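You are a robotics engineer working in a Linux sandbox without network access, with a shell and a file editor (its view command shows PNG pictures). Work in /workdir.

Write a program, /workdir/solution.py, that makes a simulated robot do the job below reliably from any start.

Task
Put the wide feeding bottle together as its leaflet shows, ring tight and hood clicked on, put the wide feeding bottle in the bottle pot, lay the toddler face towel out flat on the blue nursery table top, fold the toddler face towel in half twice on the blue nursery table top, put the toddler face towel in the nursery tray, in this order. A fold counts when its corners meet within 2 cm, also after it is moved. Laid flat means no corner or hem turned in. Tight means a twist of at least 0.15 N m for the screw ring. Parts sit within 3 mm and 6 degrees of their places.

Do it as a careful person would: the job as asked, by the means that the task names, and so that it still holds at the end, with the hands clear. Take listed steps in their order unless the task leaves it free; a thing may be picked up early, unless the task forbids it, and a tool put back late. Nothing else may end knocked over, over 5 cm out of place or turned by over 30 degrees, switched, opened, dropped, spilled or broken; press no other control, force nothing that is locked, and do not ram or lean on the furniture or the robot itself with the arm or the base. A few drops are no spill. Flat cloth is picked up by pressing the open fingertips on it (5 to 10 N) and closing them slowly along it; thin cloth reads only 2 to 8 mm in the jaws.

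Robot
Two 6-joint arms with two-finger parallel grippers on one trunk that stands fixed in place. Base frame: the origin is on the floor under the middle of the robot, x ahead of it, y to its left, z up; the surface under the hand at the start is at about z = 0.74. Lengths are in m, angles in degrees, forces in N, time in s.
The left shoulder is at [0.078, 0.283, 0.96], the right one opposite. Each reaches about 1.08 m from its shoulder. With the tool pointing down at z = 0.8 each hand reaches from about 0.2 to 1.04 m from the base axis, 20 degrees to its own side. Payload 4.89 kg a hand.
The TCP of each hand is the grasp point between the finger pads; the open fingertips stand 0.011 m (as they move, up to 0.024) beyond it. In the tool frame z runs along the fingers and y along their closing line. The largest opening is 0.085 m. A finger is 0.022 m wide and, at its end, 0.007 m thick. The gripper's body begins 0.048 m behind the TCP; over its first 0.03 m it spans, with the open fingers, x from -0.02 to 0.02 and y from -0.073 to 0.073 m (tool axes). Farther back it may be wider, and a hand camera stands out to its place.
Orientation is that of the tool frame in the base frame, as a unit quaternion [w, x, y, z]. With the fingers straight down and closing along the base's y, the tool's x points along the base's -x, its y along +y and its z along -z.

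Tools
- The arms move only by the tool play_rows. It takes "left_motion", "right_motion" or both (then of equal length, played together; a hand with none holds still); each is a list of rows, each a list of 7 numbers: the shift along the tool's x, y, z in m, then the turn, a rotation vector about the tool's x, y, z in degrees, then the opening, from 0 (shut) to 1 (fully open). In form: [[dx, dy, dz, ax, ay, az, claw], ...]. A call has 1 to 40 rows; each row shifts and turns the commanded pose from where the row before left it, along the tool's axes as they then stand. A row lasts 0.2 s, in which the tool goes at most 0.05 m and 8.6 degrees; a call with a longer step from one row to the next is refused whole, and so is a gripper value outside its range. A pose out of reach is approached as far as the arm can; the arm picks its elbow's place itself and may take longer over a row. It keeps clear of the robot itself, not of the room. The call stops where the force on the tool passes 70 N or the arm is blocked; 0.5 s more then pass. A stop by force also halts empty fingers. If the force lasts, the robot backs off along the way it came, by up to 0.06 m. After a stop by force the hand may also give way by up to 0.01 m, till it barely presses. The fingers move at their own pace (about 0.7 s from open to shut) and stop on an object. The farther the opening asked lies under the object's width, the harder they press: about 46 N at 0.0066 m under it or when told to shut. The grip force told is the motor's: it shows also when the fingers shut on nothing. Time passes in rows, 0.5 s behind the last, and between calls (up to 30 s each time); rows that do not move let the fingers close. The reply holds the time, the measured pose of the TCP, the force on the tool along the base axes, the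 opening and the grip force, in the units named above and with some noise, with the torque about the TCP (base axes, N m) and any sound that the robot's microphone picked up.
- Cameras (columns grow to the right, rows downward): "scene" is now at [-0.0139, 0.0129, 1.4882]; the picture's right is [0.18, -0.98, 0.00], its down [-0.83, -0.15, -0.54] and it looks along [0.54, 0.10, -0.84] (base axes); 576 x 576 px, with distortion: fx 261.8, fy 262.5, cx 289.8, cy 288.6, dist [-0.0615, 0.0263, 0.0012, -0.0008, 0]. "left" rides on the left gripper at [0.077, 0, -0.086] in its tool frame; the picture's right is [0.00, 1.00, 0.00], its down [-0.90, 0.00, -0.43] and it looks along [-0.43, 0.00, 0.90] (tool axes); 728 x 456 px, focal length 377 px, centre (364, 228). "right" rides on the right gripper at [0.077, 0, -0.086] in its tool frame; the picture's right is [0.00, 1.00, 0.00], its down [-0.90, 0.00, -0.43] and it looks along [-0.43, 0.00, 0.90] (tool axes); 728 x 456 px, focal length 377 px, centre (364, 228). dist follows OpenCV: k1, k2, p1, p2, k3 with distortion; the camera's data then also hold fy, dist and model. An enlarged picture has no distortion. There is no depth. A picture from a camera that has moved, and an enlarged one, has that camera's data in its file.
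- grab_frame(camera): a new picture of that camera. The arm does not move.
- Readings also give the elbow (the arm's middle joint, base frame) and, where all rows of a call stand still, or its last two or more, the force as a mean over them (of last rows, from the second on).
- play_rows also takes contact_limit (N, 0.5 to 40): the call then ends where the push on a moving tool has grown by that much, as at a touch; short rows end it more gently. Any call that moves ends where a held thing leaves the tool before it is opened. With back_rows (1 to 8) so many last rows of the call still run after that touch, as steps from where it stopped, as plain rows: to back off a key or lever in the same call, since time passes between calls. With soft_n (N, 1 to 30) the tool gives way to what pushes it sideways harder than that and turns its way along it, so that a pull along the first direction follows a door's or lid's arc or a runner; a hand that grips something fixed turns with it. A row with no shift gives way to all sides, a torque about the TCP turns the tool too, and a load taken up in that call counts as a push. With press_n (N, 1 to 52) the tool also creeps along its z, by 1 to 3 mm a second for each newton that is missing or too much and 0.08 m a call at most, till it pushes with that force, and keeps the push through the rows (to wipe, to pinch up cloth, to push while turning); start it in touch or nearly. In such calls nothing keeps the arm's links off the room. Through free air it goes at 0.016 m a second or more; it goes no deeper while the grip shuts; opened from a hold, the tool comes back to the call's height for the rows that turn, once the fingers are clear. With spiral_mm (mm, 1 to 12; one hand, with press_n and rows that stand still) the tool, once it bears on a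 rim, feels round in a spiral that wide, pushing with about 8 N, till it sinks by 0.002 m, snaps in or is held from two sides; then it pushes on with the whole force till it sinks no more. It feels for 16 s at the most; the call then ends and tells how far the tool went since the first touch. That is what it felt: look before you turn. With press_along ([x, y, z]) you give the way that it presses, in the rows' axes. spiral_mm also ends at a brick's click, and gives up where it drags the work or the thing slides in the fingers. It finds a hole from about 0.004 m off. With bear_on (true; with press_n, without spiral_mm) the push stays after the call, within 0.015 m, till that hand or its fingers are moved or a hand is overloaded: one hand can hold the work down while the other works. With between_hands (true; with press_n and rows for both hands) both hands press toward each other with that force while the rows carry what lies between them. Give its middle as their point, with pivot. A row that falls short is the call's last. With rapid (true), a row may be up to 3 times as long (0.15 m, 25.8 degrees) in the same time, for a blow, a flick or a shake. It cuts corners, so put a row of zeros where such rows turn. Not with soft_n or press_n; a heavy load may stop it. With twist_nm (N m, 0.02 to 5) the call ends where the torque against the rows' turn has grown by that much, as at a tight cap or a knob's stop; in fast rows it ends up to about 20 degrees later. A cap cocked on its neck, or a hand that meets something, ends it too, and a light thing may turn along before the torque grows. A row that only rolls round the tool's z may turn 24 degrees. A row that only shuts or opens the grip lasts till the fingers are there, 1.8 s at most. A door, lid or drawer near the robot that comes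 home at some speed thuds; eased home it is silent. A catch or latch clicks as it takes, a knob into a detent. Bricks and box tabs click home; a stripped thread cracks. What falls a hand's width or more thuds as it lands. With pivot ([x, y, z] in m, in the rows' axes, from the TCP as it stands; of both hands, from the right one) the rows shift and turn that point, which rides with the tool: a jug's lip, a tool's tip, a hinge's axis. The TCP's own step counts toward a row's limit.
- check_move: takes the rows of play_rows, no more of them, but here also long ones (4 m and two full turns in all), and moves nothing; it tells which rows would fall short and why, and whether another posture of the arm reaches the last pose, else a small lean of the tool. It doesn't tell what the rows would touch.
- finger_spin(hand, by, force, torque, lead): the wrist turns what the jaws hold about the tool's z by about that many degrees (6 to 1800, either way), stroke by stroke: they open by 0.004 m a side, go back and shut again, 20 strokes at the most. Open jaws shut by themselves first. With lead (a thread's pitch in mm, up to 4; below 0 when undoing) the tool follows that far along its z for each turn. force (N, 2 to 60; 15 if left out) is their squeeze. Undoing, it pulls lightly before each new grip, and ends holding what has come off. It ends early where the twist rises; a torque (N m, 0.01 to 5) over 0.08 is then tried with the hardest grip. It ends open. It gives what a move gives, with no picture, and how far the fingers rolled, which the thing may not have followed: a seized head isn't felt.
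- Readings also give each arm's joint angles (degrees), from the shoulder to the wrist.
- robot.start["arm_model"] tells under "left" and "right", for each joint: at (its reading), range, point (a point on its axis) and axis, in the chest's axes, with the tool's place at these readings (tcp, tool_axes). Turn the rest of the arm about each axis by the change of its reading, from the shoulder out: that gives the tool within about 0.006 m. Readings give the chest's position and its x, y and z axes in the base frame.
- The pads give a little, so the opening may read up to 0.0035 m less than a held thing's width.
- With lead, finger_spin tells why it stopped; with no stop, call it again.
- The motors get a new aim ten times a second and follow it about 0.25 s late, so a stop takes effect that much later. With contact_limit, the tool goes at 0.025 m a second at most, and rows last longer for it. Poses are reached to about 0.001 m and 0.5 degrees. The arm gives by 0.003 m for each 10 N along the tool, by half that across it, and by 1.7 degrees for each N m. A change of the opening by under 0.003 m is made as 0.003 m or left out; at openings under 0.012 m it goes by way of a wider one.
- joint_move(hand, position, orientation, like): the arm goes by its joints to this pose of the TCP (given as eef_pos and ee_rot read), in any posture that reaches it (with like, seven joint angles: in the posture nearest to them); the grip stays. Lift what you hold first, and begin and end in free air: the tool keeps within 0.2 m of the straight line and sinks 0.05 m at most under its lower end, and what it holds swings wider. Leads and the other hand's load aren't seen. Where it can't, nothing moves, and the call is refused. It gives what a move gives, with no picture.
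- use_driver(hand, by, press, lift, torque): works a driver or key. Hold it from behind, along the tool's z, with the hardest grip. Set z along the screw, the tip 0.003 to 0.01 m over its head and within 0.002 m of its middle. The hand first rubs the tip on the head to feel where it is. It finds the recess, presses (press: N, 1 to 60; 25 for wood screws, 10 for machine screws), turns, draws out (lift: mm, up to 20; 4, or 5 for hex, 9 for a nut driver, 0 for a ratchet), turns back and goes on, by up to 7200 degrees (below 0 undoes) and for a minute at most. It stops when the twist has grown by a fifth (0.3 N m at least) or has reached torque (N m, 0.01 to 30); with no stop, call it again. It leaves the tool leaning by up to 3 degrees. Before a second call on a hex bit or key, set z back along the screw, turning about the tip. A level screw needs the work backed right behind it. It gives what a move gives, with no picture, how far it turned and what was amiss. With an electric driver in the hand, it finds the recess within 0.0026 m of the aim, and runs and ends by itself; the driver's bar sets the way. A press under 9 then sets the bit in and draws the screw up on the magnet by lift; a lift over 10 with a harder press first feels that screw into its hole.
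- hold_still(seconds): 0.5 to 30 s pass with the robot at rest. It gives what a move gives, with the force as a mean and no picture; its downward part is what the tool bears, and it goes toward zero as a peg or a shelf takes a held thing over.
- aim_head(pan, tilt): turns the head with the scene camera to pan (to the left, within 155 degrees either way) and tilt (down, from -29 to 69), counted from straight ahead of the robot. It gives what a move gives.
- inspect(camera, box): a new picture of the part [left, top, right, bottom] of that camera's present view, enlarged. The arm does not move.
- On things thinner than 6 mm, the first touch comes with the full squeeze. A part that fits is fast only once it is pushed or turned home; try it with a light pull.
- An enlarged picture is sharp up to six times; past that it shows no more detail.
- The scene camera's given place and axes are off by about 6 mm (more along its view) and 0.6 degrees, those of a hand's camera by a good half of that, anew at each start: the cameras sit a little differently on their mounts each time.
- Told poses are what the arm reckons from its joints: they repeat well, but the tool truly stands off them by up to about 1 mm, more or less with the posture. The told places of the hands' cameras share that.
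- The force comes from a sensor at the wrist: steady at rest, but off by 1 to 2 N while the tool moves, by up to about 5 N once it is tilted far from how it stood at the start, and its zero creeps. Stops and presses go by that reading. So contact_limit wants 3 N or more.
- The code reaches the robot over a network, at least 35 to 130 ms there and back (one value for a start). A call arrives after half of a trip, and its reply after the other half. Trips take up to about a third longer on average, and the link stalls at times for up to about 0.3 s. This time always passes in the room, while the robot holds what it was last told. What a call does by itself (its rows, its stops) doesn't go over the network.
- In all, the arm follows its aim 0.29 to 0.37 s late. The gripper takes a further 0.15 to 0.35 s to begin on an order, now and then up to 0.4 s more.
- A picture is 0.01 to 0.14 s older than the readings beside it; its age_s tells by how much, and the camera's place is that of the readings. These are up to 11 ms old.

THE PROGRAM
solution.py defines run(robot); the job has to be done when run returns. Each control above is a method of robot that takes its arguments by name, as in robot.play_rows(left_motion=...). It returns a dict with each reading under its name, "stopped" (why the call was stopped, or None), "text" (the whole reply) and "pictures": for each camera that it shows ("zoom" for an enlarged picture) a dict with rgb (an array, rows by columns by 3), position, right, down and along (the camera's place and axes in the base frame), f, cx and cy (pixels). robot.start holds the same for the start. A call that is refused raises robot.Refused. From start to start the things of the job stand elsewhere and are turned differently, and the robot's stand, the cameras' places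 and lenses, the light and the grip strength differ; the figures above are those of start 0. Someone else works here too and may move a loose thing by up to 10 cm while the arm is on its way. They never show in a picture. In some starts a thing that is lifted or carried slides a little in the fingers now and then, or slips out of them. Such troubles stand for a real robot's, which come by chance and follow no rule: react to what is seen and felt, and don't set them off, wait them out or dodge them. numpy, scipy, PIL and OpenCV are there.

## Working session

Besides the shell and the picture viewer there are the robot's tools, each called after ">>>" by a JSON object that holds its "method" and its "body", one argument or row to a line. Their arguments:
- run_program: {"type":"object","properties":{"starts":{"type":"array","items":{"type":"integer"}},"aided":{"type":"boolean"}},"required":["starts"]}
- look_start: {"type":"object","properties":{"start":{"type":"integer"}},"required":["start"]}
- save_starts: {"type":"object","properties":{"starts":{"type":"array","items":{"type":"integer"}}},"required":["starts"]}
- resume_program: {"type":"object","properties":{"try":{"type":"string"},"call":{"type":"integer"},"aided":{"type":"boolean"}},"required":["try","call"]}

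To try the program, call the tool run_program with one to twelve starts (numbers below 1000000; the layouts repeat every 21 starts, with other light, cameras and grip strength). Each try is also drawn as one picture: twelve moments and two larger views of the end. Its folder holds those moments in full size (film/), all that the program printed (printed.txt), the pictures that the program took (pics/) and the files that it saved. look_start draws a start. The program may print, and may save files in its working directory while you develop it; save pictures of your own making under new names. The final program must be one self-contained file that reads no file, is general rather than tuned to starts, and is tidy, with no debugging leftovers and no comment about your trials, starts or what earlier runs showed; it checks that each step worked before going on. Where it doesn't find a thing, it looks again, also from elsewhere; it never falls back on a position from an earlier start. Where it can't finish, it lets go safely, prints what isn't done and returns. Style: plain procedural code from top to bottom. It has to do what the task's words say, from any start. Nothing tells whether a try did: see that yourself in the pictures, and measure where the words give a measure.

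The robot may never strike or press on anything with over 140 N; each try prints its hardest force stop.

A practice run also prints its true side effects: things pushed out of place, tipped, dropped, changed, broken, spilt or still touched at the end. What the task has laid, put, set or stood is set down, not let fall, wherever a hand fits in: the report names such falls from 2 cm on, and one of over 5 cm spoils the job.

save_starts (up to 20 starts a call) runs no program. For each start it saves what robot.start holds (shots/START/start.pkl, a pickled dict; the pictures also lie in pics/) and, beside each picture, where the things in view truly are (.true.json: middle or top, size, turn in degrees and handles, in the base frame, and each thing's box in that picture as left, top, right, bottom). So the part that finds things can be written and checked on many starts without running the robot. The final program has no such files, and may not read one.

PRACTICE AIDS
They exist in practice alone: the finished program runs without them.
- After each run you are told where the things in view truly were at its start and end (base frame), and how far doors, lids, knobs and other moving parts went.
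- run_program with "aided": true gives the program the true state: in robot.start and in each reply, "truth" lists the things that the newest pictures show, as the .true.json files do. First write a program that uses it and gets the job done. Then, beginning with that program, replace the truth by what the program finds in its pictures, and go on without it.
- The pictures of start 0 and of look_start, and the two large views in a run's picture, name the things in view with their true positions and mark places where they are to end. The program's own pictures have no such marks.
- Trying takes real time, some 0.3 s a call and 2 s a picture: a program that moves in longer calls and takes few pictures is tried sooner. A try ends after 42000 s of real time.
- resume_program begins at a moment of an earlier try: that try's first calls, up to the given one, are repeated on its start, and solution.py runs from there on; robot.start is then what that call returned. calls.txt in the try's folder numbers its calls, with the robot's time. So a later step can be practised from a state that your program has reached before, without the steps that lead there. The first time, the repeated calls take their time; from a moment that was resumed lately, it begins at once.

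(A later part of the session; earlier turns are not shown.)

View /workdir/pics/sheet0.png

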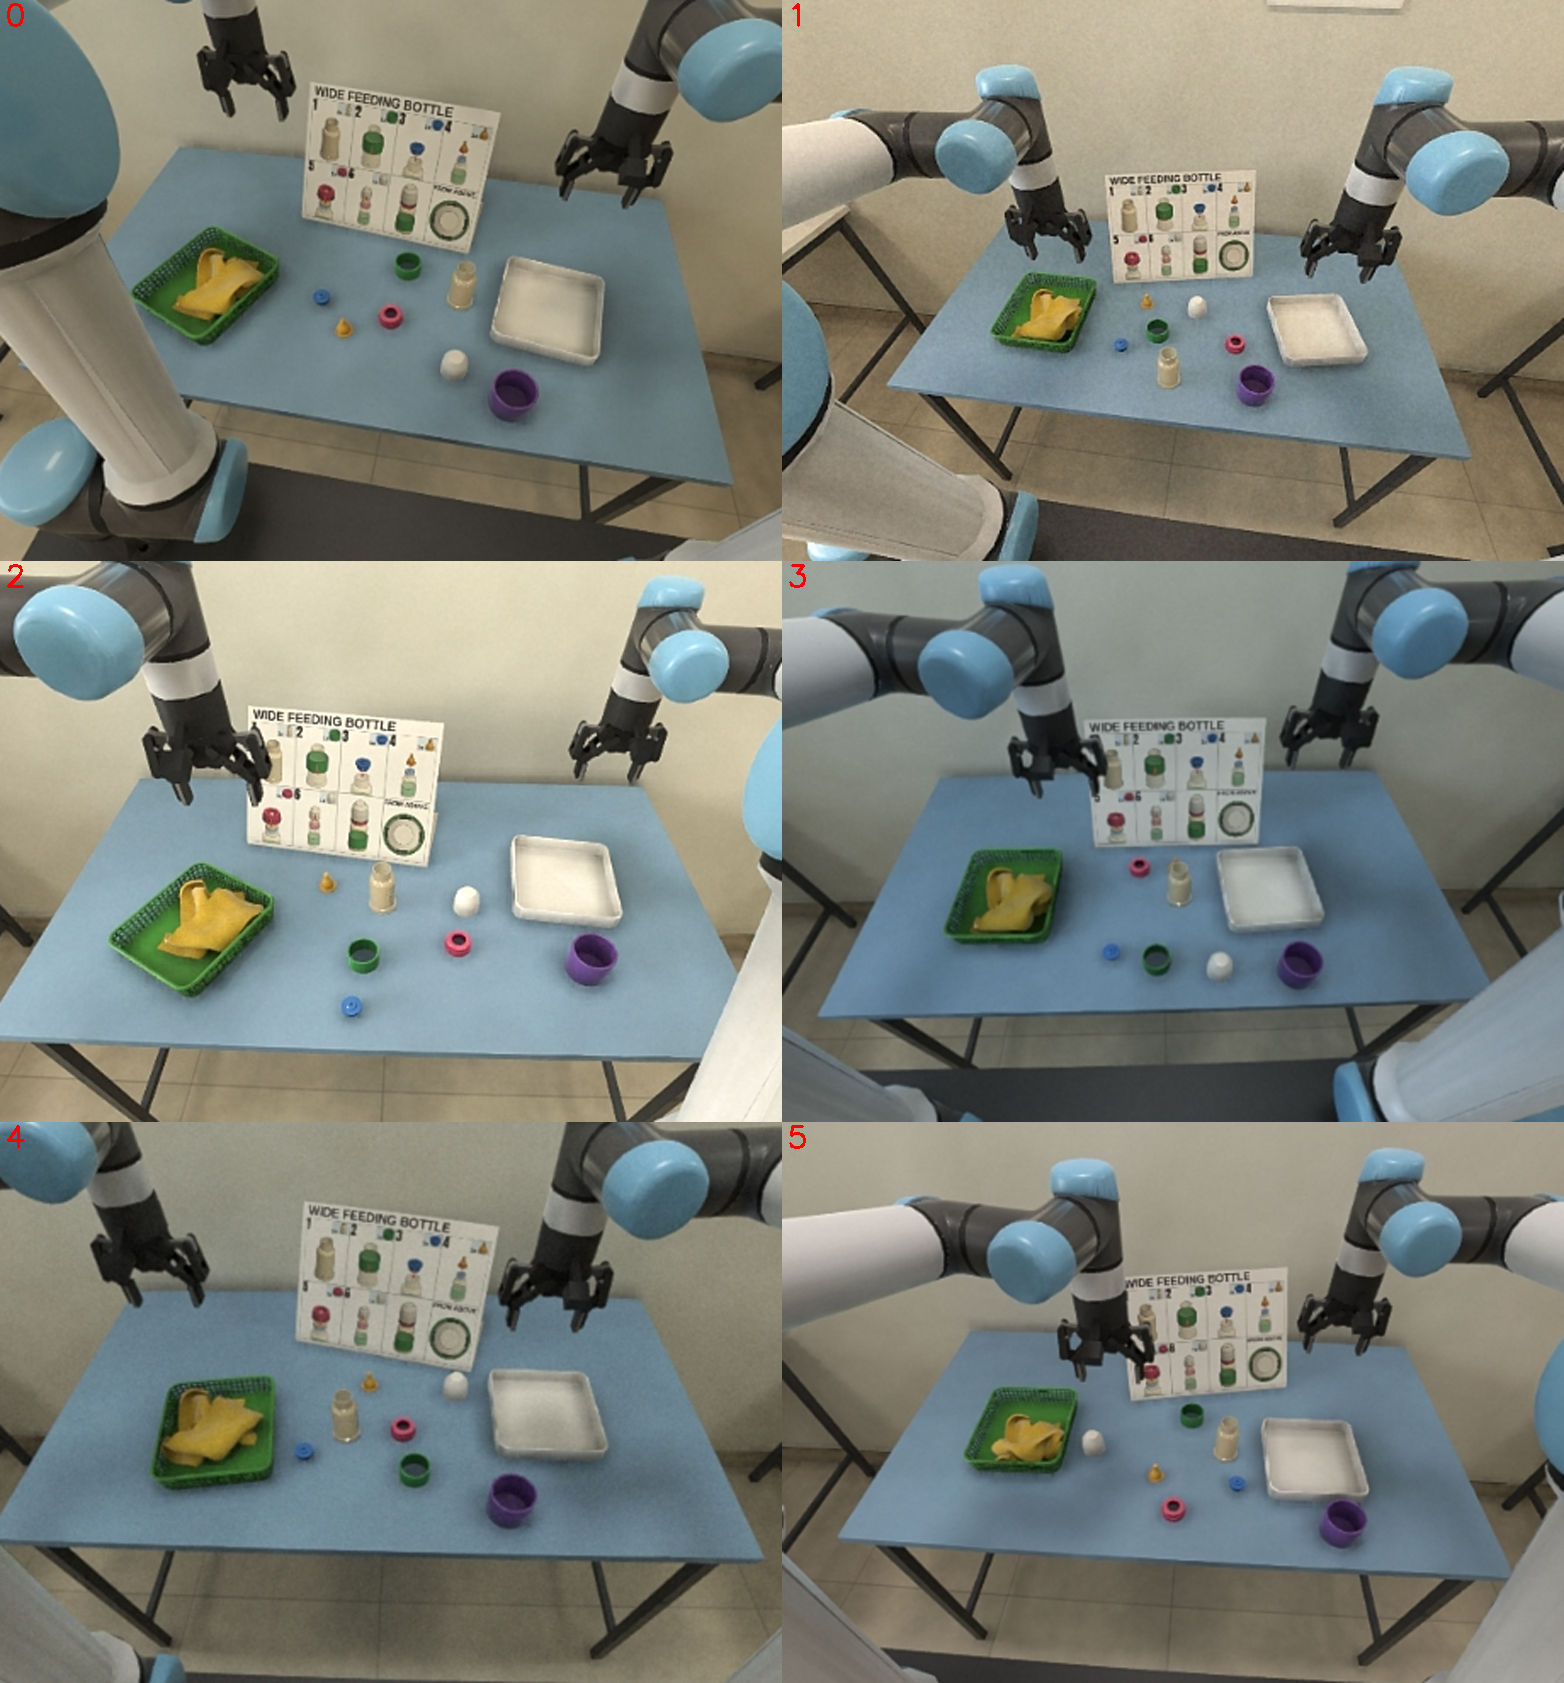

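View /workdir/pics/sheet1.png

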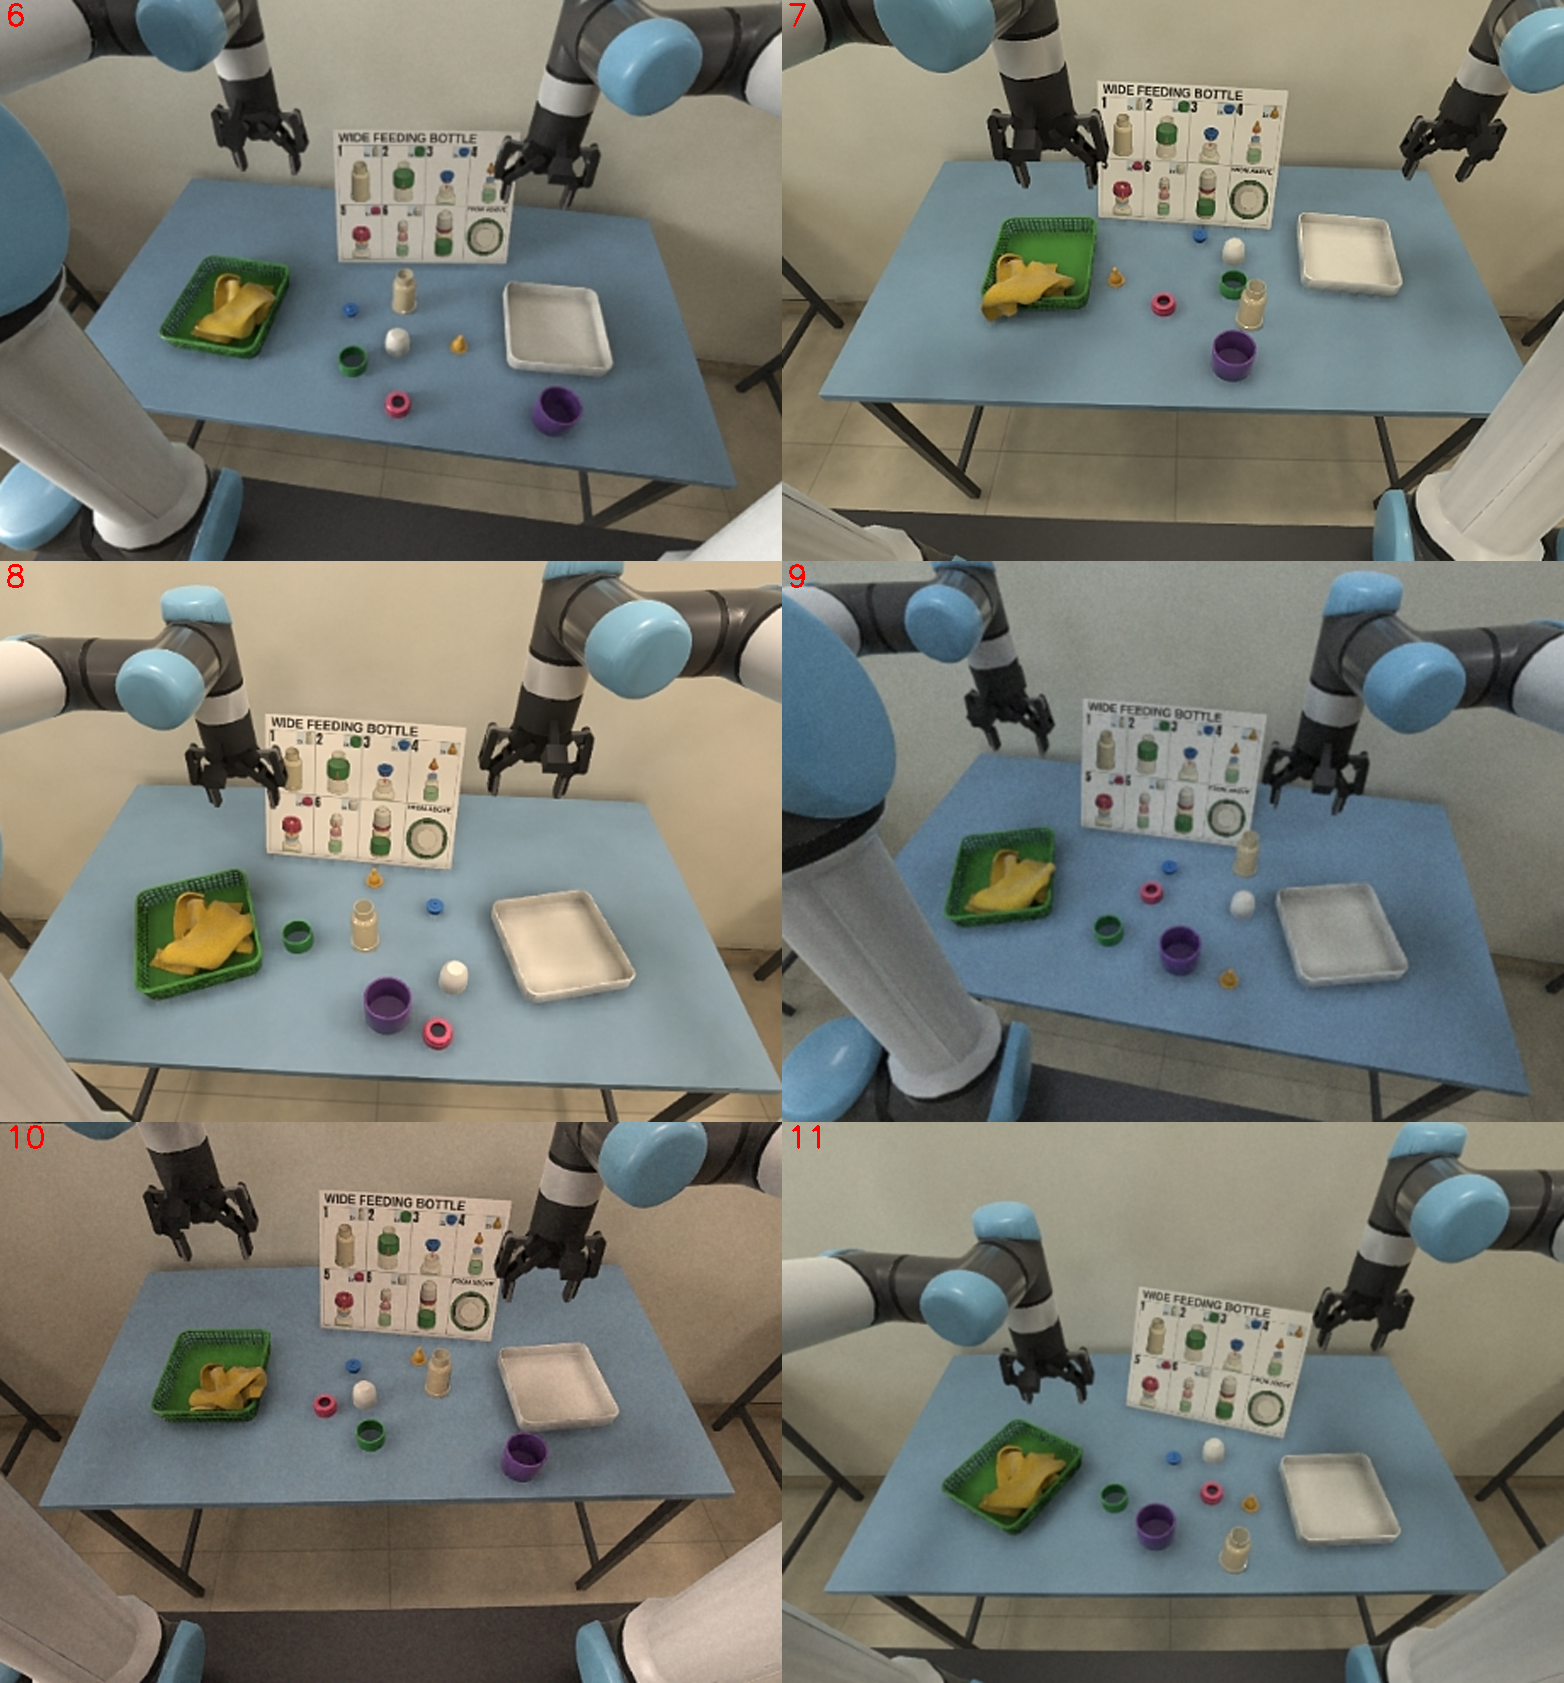

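View /workdir/pics/sheet2.png

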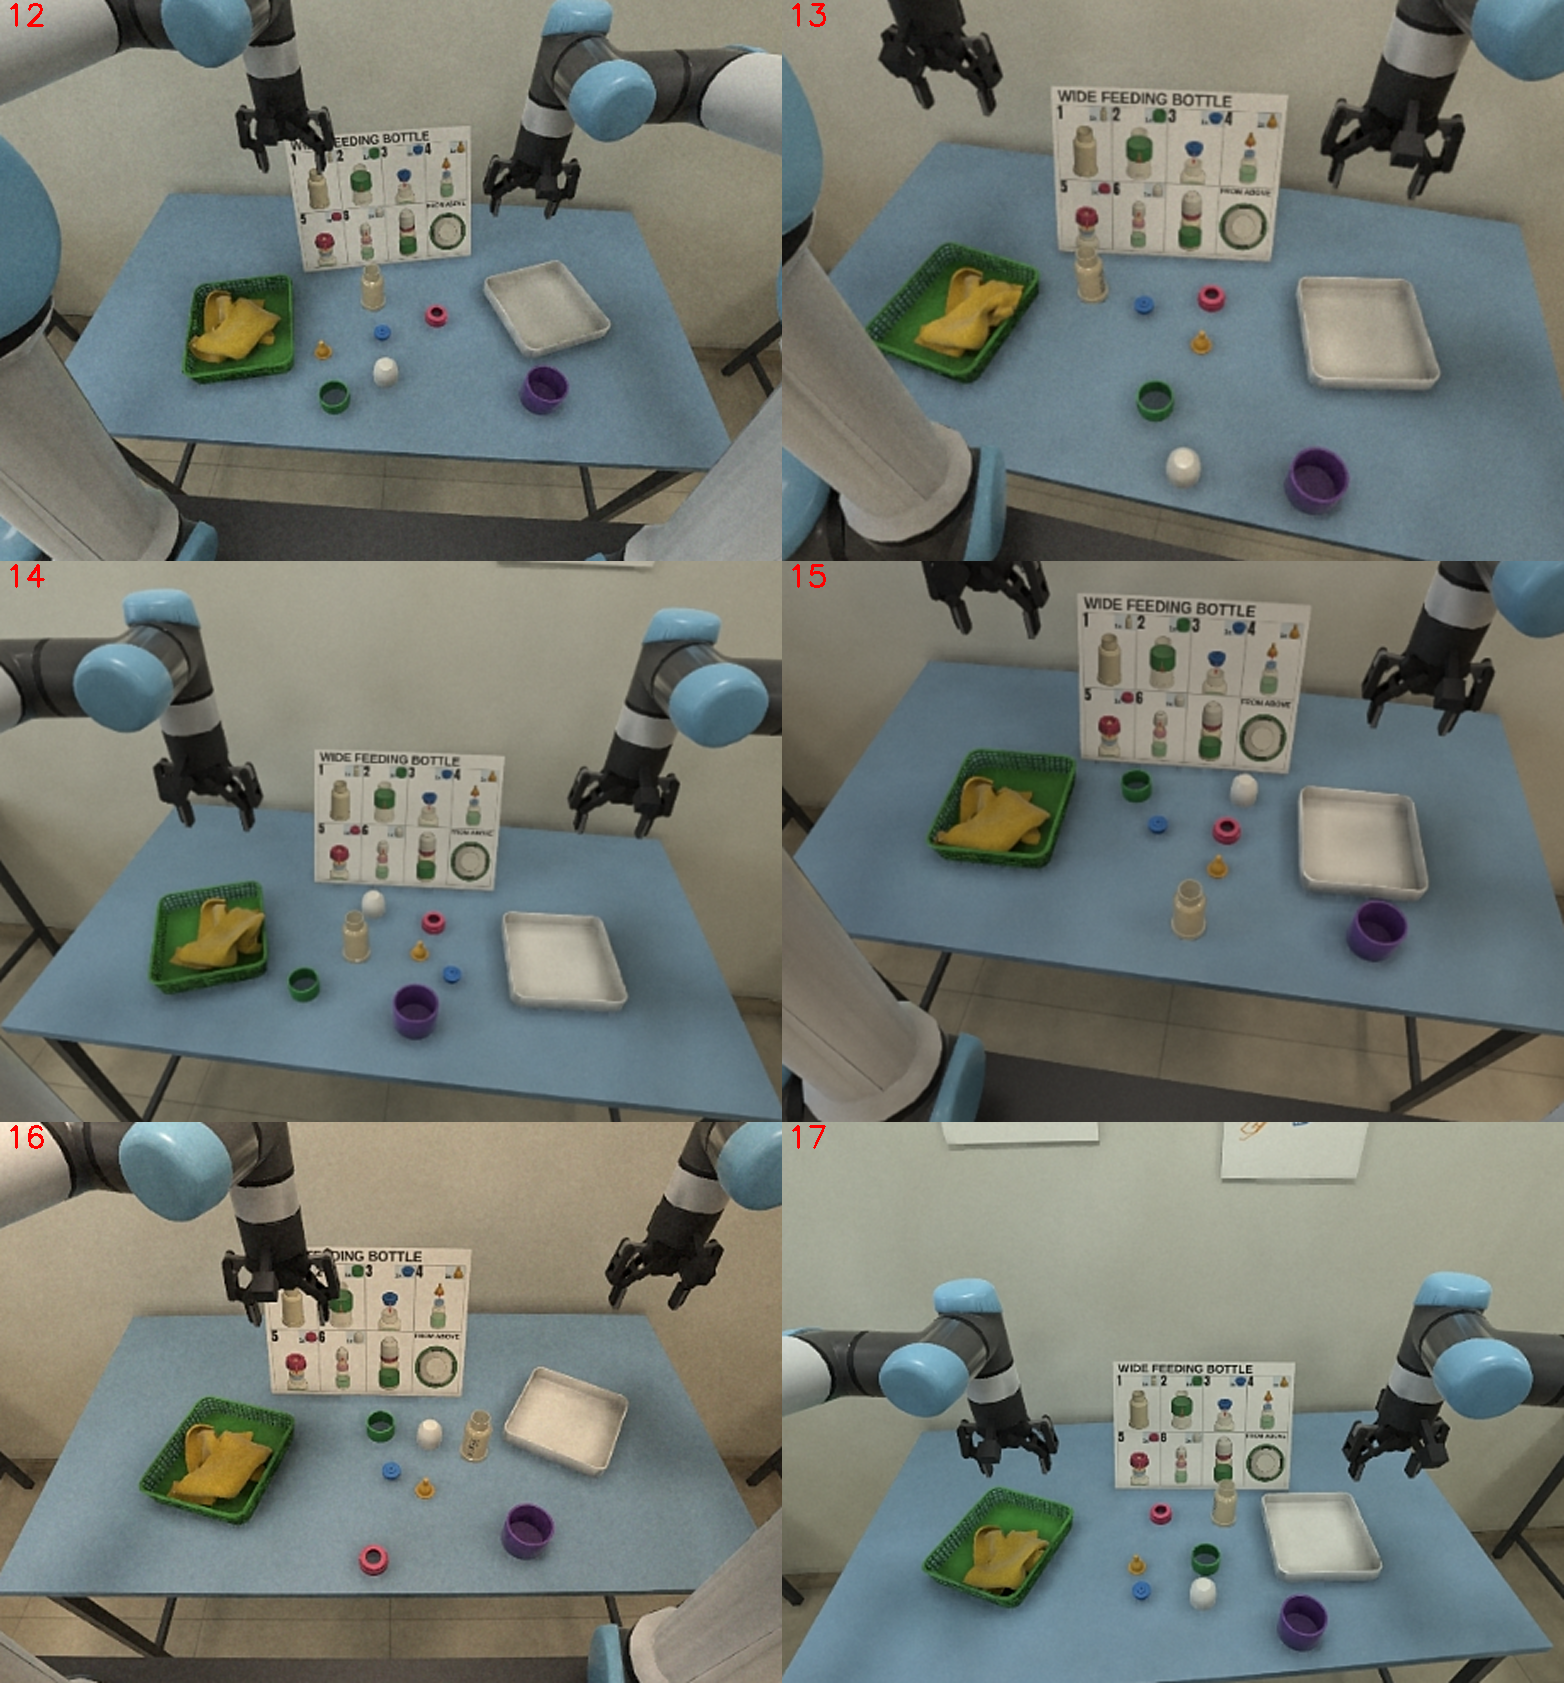

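View /workdir/pics/sheet3.png

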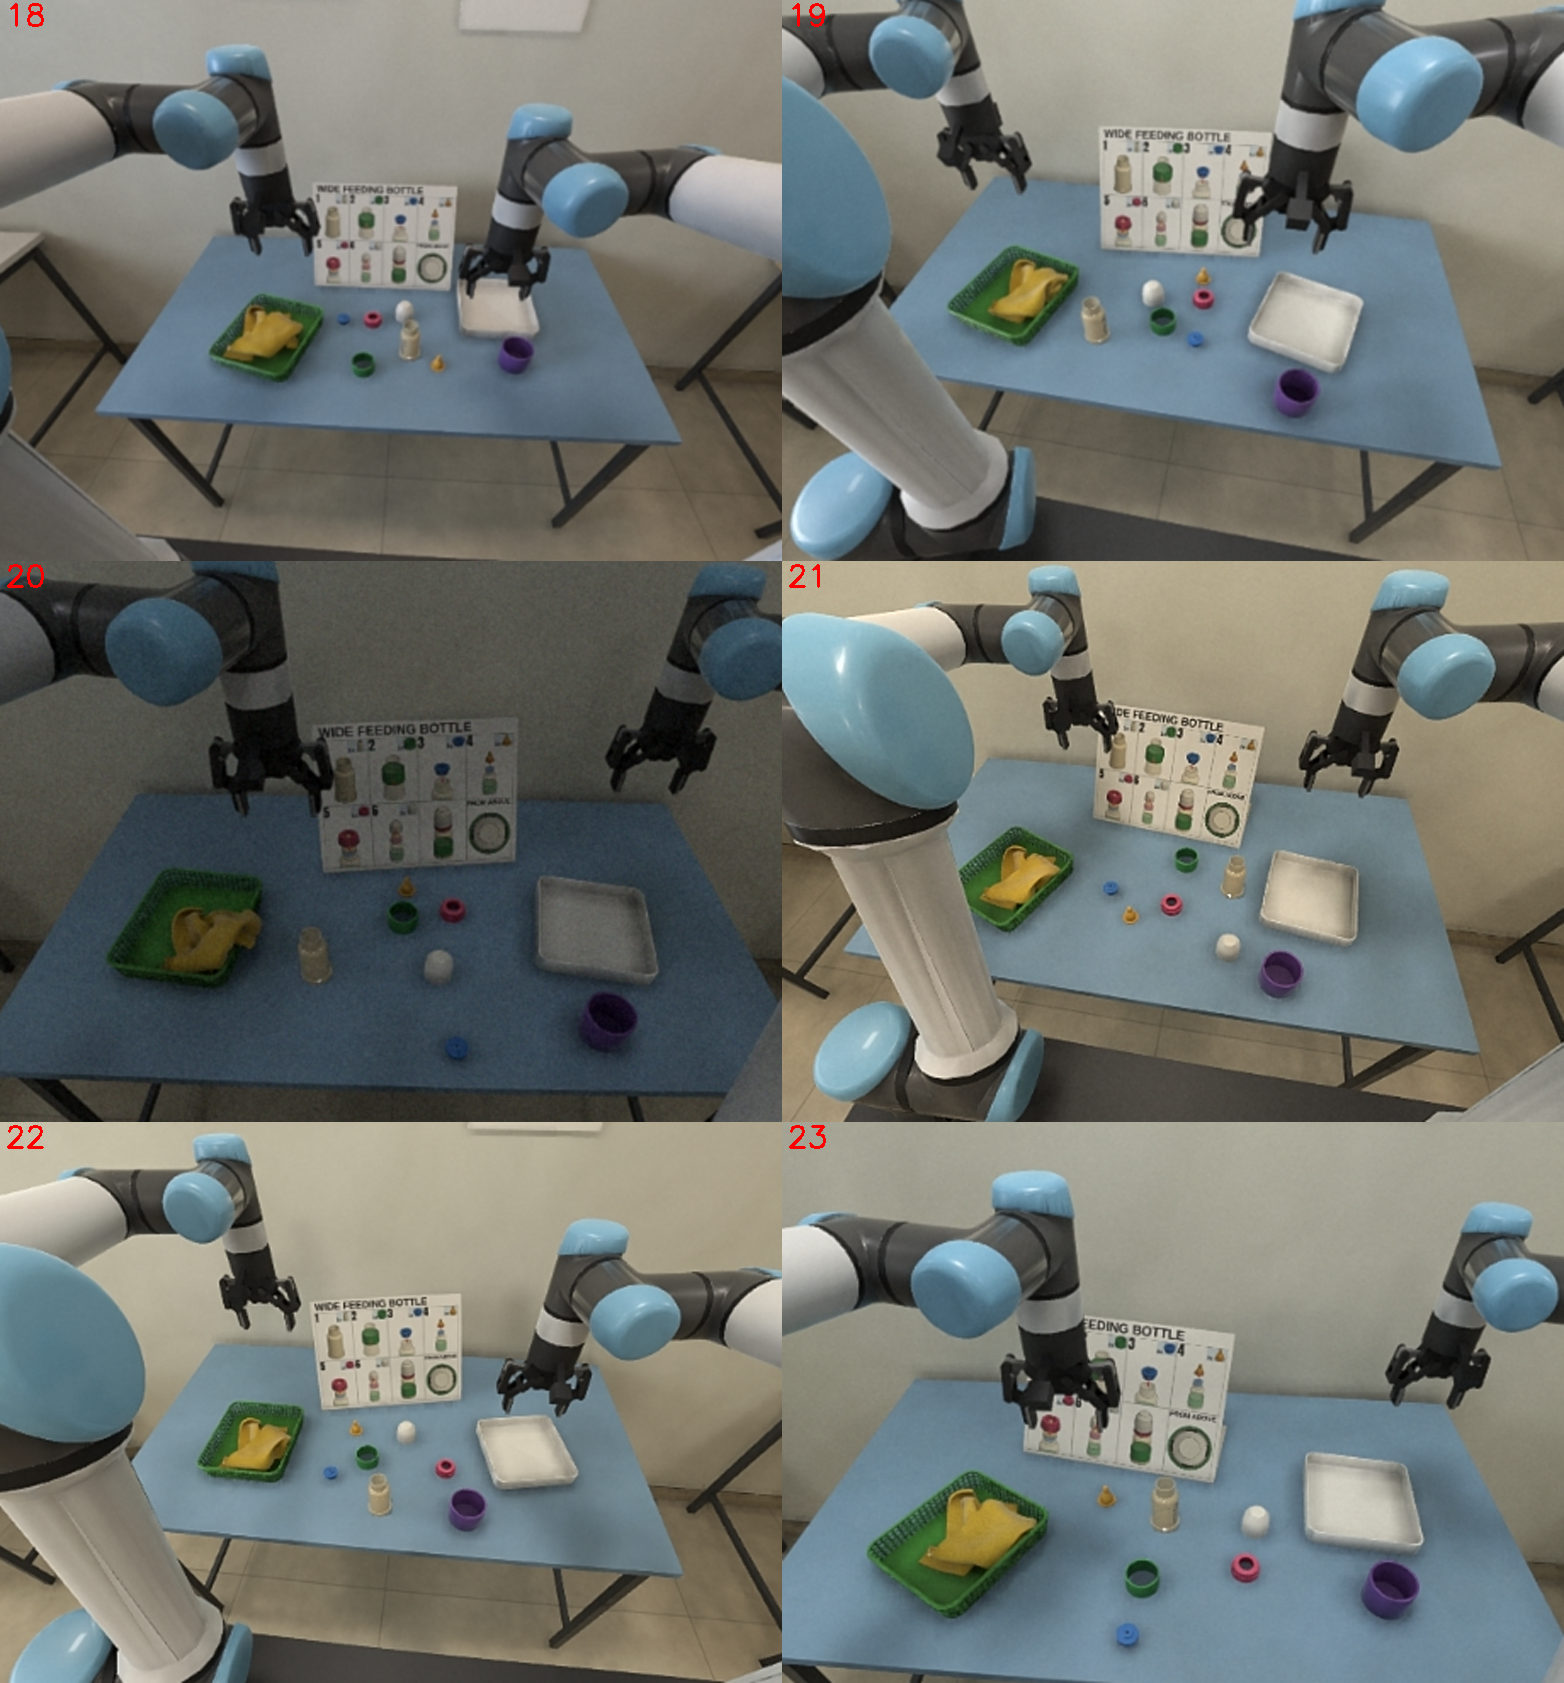

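```bash
cd /workdir; cat > solution.py <<'E'
import numpy as np, pickle, time
from PIL import Image
from scipy.spatial.transform import Rotation as Rot

def Rq(q): return Rot.from_quat([q[1],q[2],q[3],q[0]]).as_matrix()
def proj(p,X):
    d=np.asarray(X)-p['position']
    x,y=d@p['right']/(d@p['along']),d@p['down']/(d@p['along'])
    if 'dist' in p:
        k1,k2,p1,p2,k3=p['dist'];r=x*x+y*y;g=1+k1*r+k2*r*r
        x,y=x*g+2*p1*x*y+p2*(r+2*x*x),y*g+p1*(r+2*y*y)+2*p2*x*y
    return p['cx']+p['f']*x,p['cy']+p.get('fy',p['f'])*y
def run(robot):
    s=robot.start
    print([k for k in s])
    print([a for a in dir(robot) if not a.startswith('_')])
    T={t['name']:t for t in s['truth']} if isinstance(s['truth'],list) else s['truth']
    print(type(s['truth']))
    sc=s['pictures']['scene']
    for i,b in enumerate([[236,136,358,242],[240,146,300,196],[296,150,356,200],[236,186,296,236],[290,192,350,242],[240,232,350,322]]):
        t=time.time()
        r=robot.inspect(camera='scene',box=b)
        print(time.time()-t,r['text'])
        z=r['pictures']['zoom']
        print({k:(v if k!='rgb' else v.shape) for k,v in z.items()})
        Image.fromarray(z['rgb']).save(f'leaf{i}.png')
    t=time.time()
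    r=robot.play_rows(right_motion=[[0,0,0.01,0,0,0,1]]*3)
    print(time.time()-t,r['text'],list(r['pictures']),[k for k in r])
    t=time.time()
    r=robot.play_rows(right_motion=[[0,0,0.0,0,0,0,1]]*40)
    print(time.time()-t,r['text'],list(r['pictures']))
    t=time.time()
    r=robot.hold_still(seconds=0.5)
    print(time.time()-t,r['text'],list(r['pictures']))
    t=time.time()
    r=robot.grab_frame(camera='right')
    print(time.time()-t,r['text'],list(r['pictures']))
    r=robot.check_move(right_motion=[[0,0,0.2,0,0,0,1],[-1,0,0,0,0,0,1]])
    print(r)
    r=robot.aim_head(pan=0,tilt=55)
    print(r['text'],list(r['pictures']))
E
```

```text
(no output)
```

>>> {"method": "run_program", "body": {
  "starts": [0],
  "aided": true
}}

```text
start 0: the program ran to its end; ended at 15 s after 12 calls; force stops 0; side effects: none; picture: runs/003_start0/film.png
truly, at the start (base frame, m): wide feeding bottle middle [0.593, -0.027, 0.792], turned 84.0 degrees; grip sleeve middle [0.658, 0.096, 0.756], turned 127.0 degrees; air vent middle [0.541, 0.263, 0.75], turned -76.0 degrees; amber teat middle [0.475, 0.199, 0.76], turned 114.0 degrees; screw ring middle [0.519, 0.11, 0.751], turned -159.0 degrees; teat hood middle [0.421, -0.03, 0.766], turned 76.0 degrees; bottle pot top [0.368, -0.138, 0.744], turned -108.0 degrees; toddler face towel middle [0.53, 0.475, 0.767], its own corners [[0.61, 0.503, 0.776], [0.62, 0.433, 0.747], [0.601, 0.451, 0.76], [0.464, 0.573, 0.747]], 26% lying open; blue nursery table top top [0.655, 0.15, 0.74], turned -90.0 degrees; nursery tray top [0.592, -0.212, 0.744], turned -98.0 degrees; nursery tray middle [0.592, -0.212, 0.757], turned -98.0 degrees; bottle pot middle [0.368, -0.138, 0.77], turned -108.0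 degrees; bottle leaflet middle [0.854, 0.161, 0.873], turned -97.0 degrees; small towel basket middle [0.531, 0.512, 0.762], turned -113.0 degrees
truly, at the end (base frame, m): wide feeding bottle middle [0.593, -0.027, 0.792], turned 84.0 degrees; grip sleeve middle [0.658, 0.096, 0.756], turned 127.0 degrees; air vent middle [0.541, 0.263, 0.75], turned -76.0 degrees; amber teat middle [0.475, 0.199, 0.76], turned 114.0 degrees; screw ring middle [0.519, 0.11, 0.751], turned -159.0 degrees; teat hood middle [0.421, -0.03, 0.766], turned 76.0 degrees; bottle pot top [0.368, -0.138, 0.744], turned -108.0 degrees; toddler face towel middle [0.53, 0.475, 0.767], its own corners [[0.61, 0.503, 0.776], [0.62, 0.433, 0.747], [0.601, 0.451, 0.76], [0.464, 0.573, 0.747]], 26% lying open; blue nursery table top top [0.655, 0.15, 0.74], turned -90.0 degrees; nursery tray top [0.592, -0.212, 0.744], turned -98.0 degrees; nursery tray middle [0.592, -0.212, 0.757], turned -98.0 degrees; bottle pot middle [0.368, -0.138, 0.77], turned -108.0 degrees; bottle leaflet middle [0.854, 0.161, 0.873], turned -97.0 degrees; small towel basket middle [0.531, 0.512, 0.762], turned -113.0 degrees
74, 0.772]}, {'name': 'air vent', 'centre': [0.541, 0.263, 0.75], 'size': [0.036, 0.036, 0.021], 'yaw': -76.0, 'tilt': 0, 'foot_top_z': [0.74, 0.761]}, {'name': 'amber teat', 'centre': [0.475, 0.199, 0.76], 'size': [0.036, 0.036, 0.04], 'yaw': 114.0, 'tilt': 0, 'foot_top_z': [0.74, 0.779]}, {'name': 'screw ring', 'centre': [0.519, 0.11, 0.751], 'size': [0.051, 0.051, 0.022], 'yaw': -159.0, 'tilt': 0, 'foot_top_z': [0.74, 0.762]}, {'name': 'teat hood', 'centre': [0.421, -0.03, 0.766], 'size': [0.051, 0.051, 0.052], 'yaw': 76.0, 'tilt': 0, 'foot_top_z': [0.74, 0.791]}, {'name': 'bottle pot', 'top':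 [0.368, -0.138, 0.744], 'size': [0.053, 0.053], 'yaw': -108.0}, {'name': 'toddler face towel', 'centre': [0.53, 0.475, 0.767], 'corners': [[0.611, 0.541, 0.774], [0.464, 0.573, 0.747], [0.459, 0.437, 0.769], [0.62, 0.433, 0.747]], 'top_z': 0.803, 'own_corners': [[0.61, 0.503, 0.776], [0.62, 0.433, 0.747], [0.601, 0.451, 0.76], [0.464, 0.573, 0.747]], 'lies_open': 0.26}, {'name': 'blue nursery table top', 'top': [0.655, 0.15, 0.74], 'size': [1.34, 0.73], 'yaw': -90.0}, {'name': 'nursery tray', 'top': [0.592, -0.212, 0.744], 'size': [0.204, 0.214], 'yaw': -98.0}, {'name': 'nursery tray', 'centre': [0.592, -0.212, 0.757], 'size': [0.21, 0.22, 0.035], 'yaw': -98.0, 'tilt': 0, 'foot_top_z': [0.74, 0.775]}, {'name': 'bottle pot', 'centre': [0.368, -0.138, 0.77], 'size': [0.08, 0.08, 0.06], 'yaw': -108.0, 'tilt': 0, 'foot_top_z': [0.74, 0.8]}, {'name': 'bottle leaflet', 'centre': [0.854, 0.161, 0.873], 'size': [0.42, 0.193, 0.265], 'yaw': -97.0, 'tilt': 0, 'foot_top_z': [0.74, 1.005]}, {'name': 'small towel basket', 'centre': [0.531, 0.512, 0.762], 'size': [0.22, 0.25, 0.045], 'yaw': -113.0, 'tilt': 0, 'foot_top_z': [0.74, 0.785]}], 'pictures': {}}
time: 14.7
left_eef_pos: [0.65, 0.362, 1.0949]
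left_ee_rot: [0.0, 0.001, 1.0, 0.0]
left_contact_force: [0.2, 0.2, -0.2]
left_wrist_torque: [-0.03, 0.02, 0.01]
left_opening: 0.0852
left_grip_force: 0.0
left_joint angles: [-7.4, 11.9, 0.0, 83.8, 95.7, 90.0, -7.5]
left_elbow: [0.148, 0.4239, 1.3761]
right_eef_pos: [0.5729, -0.1977, 1.0289]
right_ee_rot: [-0.001, 0.002, 1.0, 0.0]
right_contact_force: [0.5, 0.2, 1.2]
right_wrist_torque: [-0.04, 0.08, -0.01]
right_opening: 0.0852
right_grip_force: 0.0
right_joint angles: [9.5, 9.0, 0.0, 97.1, 106.0, 90.0, 9.7]
right_elbow: [0.1239, -0.402, 1.3799]
chest position: [0.0001, -0.0001, 0.9599]
chest axes: [[1.0, 0.0, 0.0], [0.0, 1.0, 0.0], [0.0, 0.0, 1.0]]
head pan, tilt: [0.1, 54.9] []
```

```bash
cd /workdir; ls runs runs/003_start0 runs/003_start0/*/; cat runs/003_start0/calls.txt; cut -c1-400 runs/003_start0/printed.txt | grep -v -E '^(left_|chest|right_(joint|elbow|grip|open|wrist))' | head -80; cd runs/003_start0; python3 -c "
from PIL import Image
import glob
fs=sorted(glob.glob('**/leaf*.png',recursive=True));print(fs,[Image.open(f).size for f in fs])
"
```

```text
runs:
003_start0

runs/003_start0:
calls.txt
film
film.png
leaf0.png
leaf1.png
leaf2.png
leaf3.png
leaf4.png
leaf5.png
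pics
printed.txt
solution.py

runs/003_start0/film/:
00_0s.png
01_0s.png
02_0s.png
03_12s.png
04_12s.png
05_12s.png
06_12s.png
07_12s.png
08_12s.png
09_15s.png
10_15s.png
11_15s.png

runs/003_start0/pics/:
000_left.json
000_left.png
000_right.json
000_right.png
000_scene.json
000_scene.png
001_zoom.json
001_zoom.png
002_zoom.json
002_zoom.png
003_zoom.json
003_zoom.png
004_zoom.json
004_zoom.png
005_zoom.json
005_zoom.png
006_zoom.json
006_zoom.png
011_right.json
011_right.png
1 0.1 s inspect
2 0.4 s inspect
3 0.7 s inspect
4 1.0 s inspect
5 1.3 s inspect
6 1.6 s inspect
7 3.2 s play_rows
8 12.1 s play_rows
9 13.2 s hold_still
10 13.3 s grab_frame
11 13.5 s check_move
12 14.7 s aim_head
['stopped', 'text', 'time', 'left_eef_pos', 'left_ee_rot', 'left_contact_force', 'left_wrist_torque', 'left_opening', 'left_grip_force', 'left_joint angles', 'left_elbow', 'right_eef_pos', 'right_ee_rot', 'right_contact_force', 'right_wrist_torque', 'right_opening', 'right_grip_force', 'right_joint angles', 'right_elbow', 'chest position', 'chest axes', 'head pan, tilt', 'truth', 'pictures', 'arm_
['Refused', 'start']
<class 'list'>
1.7281103134155273 4.61 times; it has an f, cx and cy of its own
{'position': array([-0.0139,  0.0129,  1.4882]), 'right': array([ 0.1765, -0.9843,  0.    ]), 'down': array([-0.8254, -0.1481, -0.5447]), 'along': array([ 0.5362,  0.0962, -0.8386]), 'f': 1208.1, 'cx': 253.1, 'cy': 755.4, 'age_s': 0.033, 'rgb': (576, 576, 3)}
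2.2707972526550293 9.42 times; it has an f, cx and cy of its own
{'position': array([-0.0139,  0.0129,  1.4882]), 'right': array([ 0.1765, -0.9843,  0.    ]), 'down': array([-0.8254, -0.1481, -0.5447]), 'along': array([ 0.5362,  0.0962, -0.8386]), 'f': 2467.2, 'cx': 477.7, 'cy': 1410.9, 'age_s': 0.034, 'rgb': (576, 576, 3)}
2.127045154571533 9.39 times; it has an f, cx and cy of its own
{'position': array([-0.0139,  0.0129,  1.4882]), 'right': array([ 0.1765, -0.9843,  0.    ]), 'down': array([-0.8254, -0.1481, -0.5447]), 'along': array([ 0.5362,  0.0962, -0.8386]), 'f': 2457.2, 'cx': -58.8, 'cy': 1368.7, 'age_s': 0.045, 'rgb': (576, 576, 3)}
1.8914847373962402 9.48 times; it has an f, cx and cy of its own
{'position': array([-0.0139,  0.0129,  1.4882]), 'right': array([ 0.1765, -0.9843,  0.    ]), 'down': array([-0.8254, -0.1481, -0.5447]), 'along': array([ 0.5362,  0.0962, -0.8386]), 'f': 2480.8, 'cx': 515.8, 'cy': 1028.2, 'age_s': 0.045, 'rgb': (576, 576, 3)}
2.395998954772949 9.48 times; it has an f, cx and cy of its own
{'position': array([-0.0139,  0.0129,  1.4882]), 'right': array([ 0.1765, -0.9843,  0.    ]), 'down': array([-0.8254, -0.1481, -0.5447]), 'along': array([ 0.5362,  0.0962, -0.8386]), 'f': 2480.8, 'cx': -1.7, 'cy': 970.9, 'age_s': 0.022, 'rgb': (576, 576, 3)}
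2.0202152729034424 5.21 times; it has an f, cx and cy of its own
{'position': array([-0.0139,  0.0129,  1.4882]), 'right': array([ 0.1765, -0.9843,  0.    ]), 'down': array([-0.8254, -0.1481, -0.5447]), 'along': array([ 0.5362,  0.0962, -0.8386]), 'f': 1362.8, 'cx': 260.3, 'cy': 348.9, 'age_s': 0.033, 'rgb': (576, 576, 3)}
4.00631308555603 time: 3.2
right_eef_pos: [0.5729, -0.1977, 1.0285]
right_ee_rot: [-0.001, 0.002, 1.0, 0.0]
right_contact_force: [0.6, 0.2, 1.2]
right joints allow a turn about the tool's z of: [160.0, -180.0]
head pan, tilt: [10.2, 57.0] [] ['stopped', 'text', 'time', 'left_eef_pos', 'left_ee_rot', 'left_contact_force', 'left_wrist_torque', 'left_opening', 'left_grip_force', 'left_joint angles', 'left_elbow', 'right_eef_pos', 'right_ee_rot', 'right_contact_force', 'right_wrist_torque', 'right_opening', 'right_grip_force', 'right_joint angles', 'right_elbow', "right joints allow a turn about the tool's 
19.846900701522827 time: 12.1
right_eef_pos: [0.5729, -0.1977, 1.0289]
right_ee_rot: [0.0, 0.002, 1.0, 0.0]
right_contact_force: [0.5, 0.6, 0.9]
right_mean force: [0.68, 0.26, 1.0]
right joints allow a turn about the tool's z of: [160.0, -180.0]
head pan, tilt: [10.2, 57.0] []
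3.324690818786621 time: 13.2
right_eef_pos: [0.5729, -0.1977, 1.0289]
right_ee_rot: [-0.001, 0.002, 1.0, 0.0]
right_contact_force: [0.9, 0.1, 0.9]
right_mean force: [0.65, 0.25, 1.0]
head pan, tilt: [10.2, 57.0] []
1.3341882228851318 taken ['right']
{'stopped': None, 'text': 'right hand would fall short: row 2 (row 2: joint 3 at its end (1 is at the shoulder); short by 0.62 m and 0.0 degrees; no clear posture reaches the last pose from here)', 'right hand would fall short': 'row 2 (row 2: joint 3 at its end (1 is at the shoulder); short by 0.62 m and 0.0 degrees; no clear posture reaches the last pose from here)', 'truth': [{'name': 'wide fee
time: 14.7
right_eef_pos: [0.5729, -0.1977, 1.0289]
right_ee_rot: [-0.001, 0.002, 1.0, 0.0]
right_contact_force: [0.5, 0.2, 1.2]
head pan, tilt: [0.1, 54.9] []
['leaf0.png', 'leaf1.png', 'leaf2.png', 'leaf3.png', 'leaf4.png', 'leaf5.png'] [(576, 576), (576, 576), (576, 576), (576, 576), (576, 576), (576, 576)]
```

```bash
cd /workdir/runs/003_start0; python3 -c "
from PIL import Image
import numpy as np
a=[np.array(Image.open(f'leaf{i}.png')) for i in range(6)]
Image.fromarray(np.vstack([np.hstack([a[1],a[2],a[0]]),np.hstack([a[3],a[4],a[5]])])).save('/workdir/pics/leaf.png')
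"
```

```text
(no output)
```

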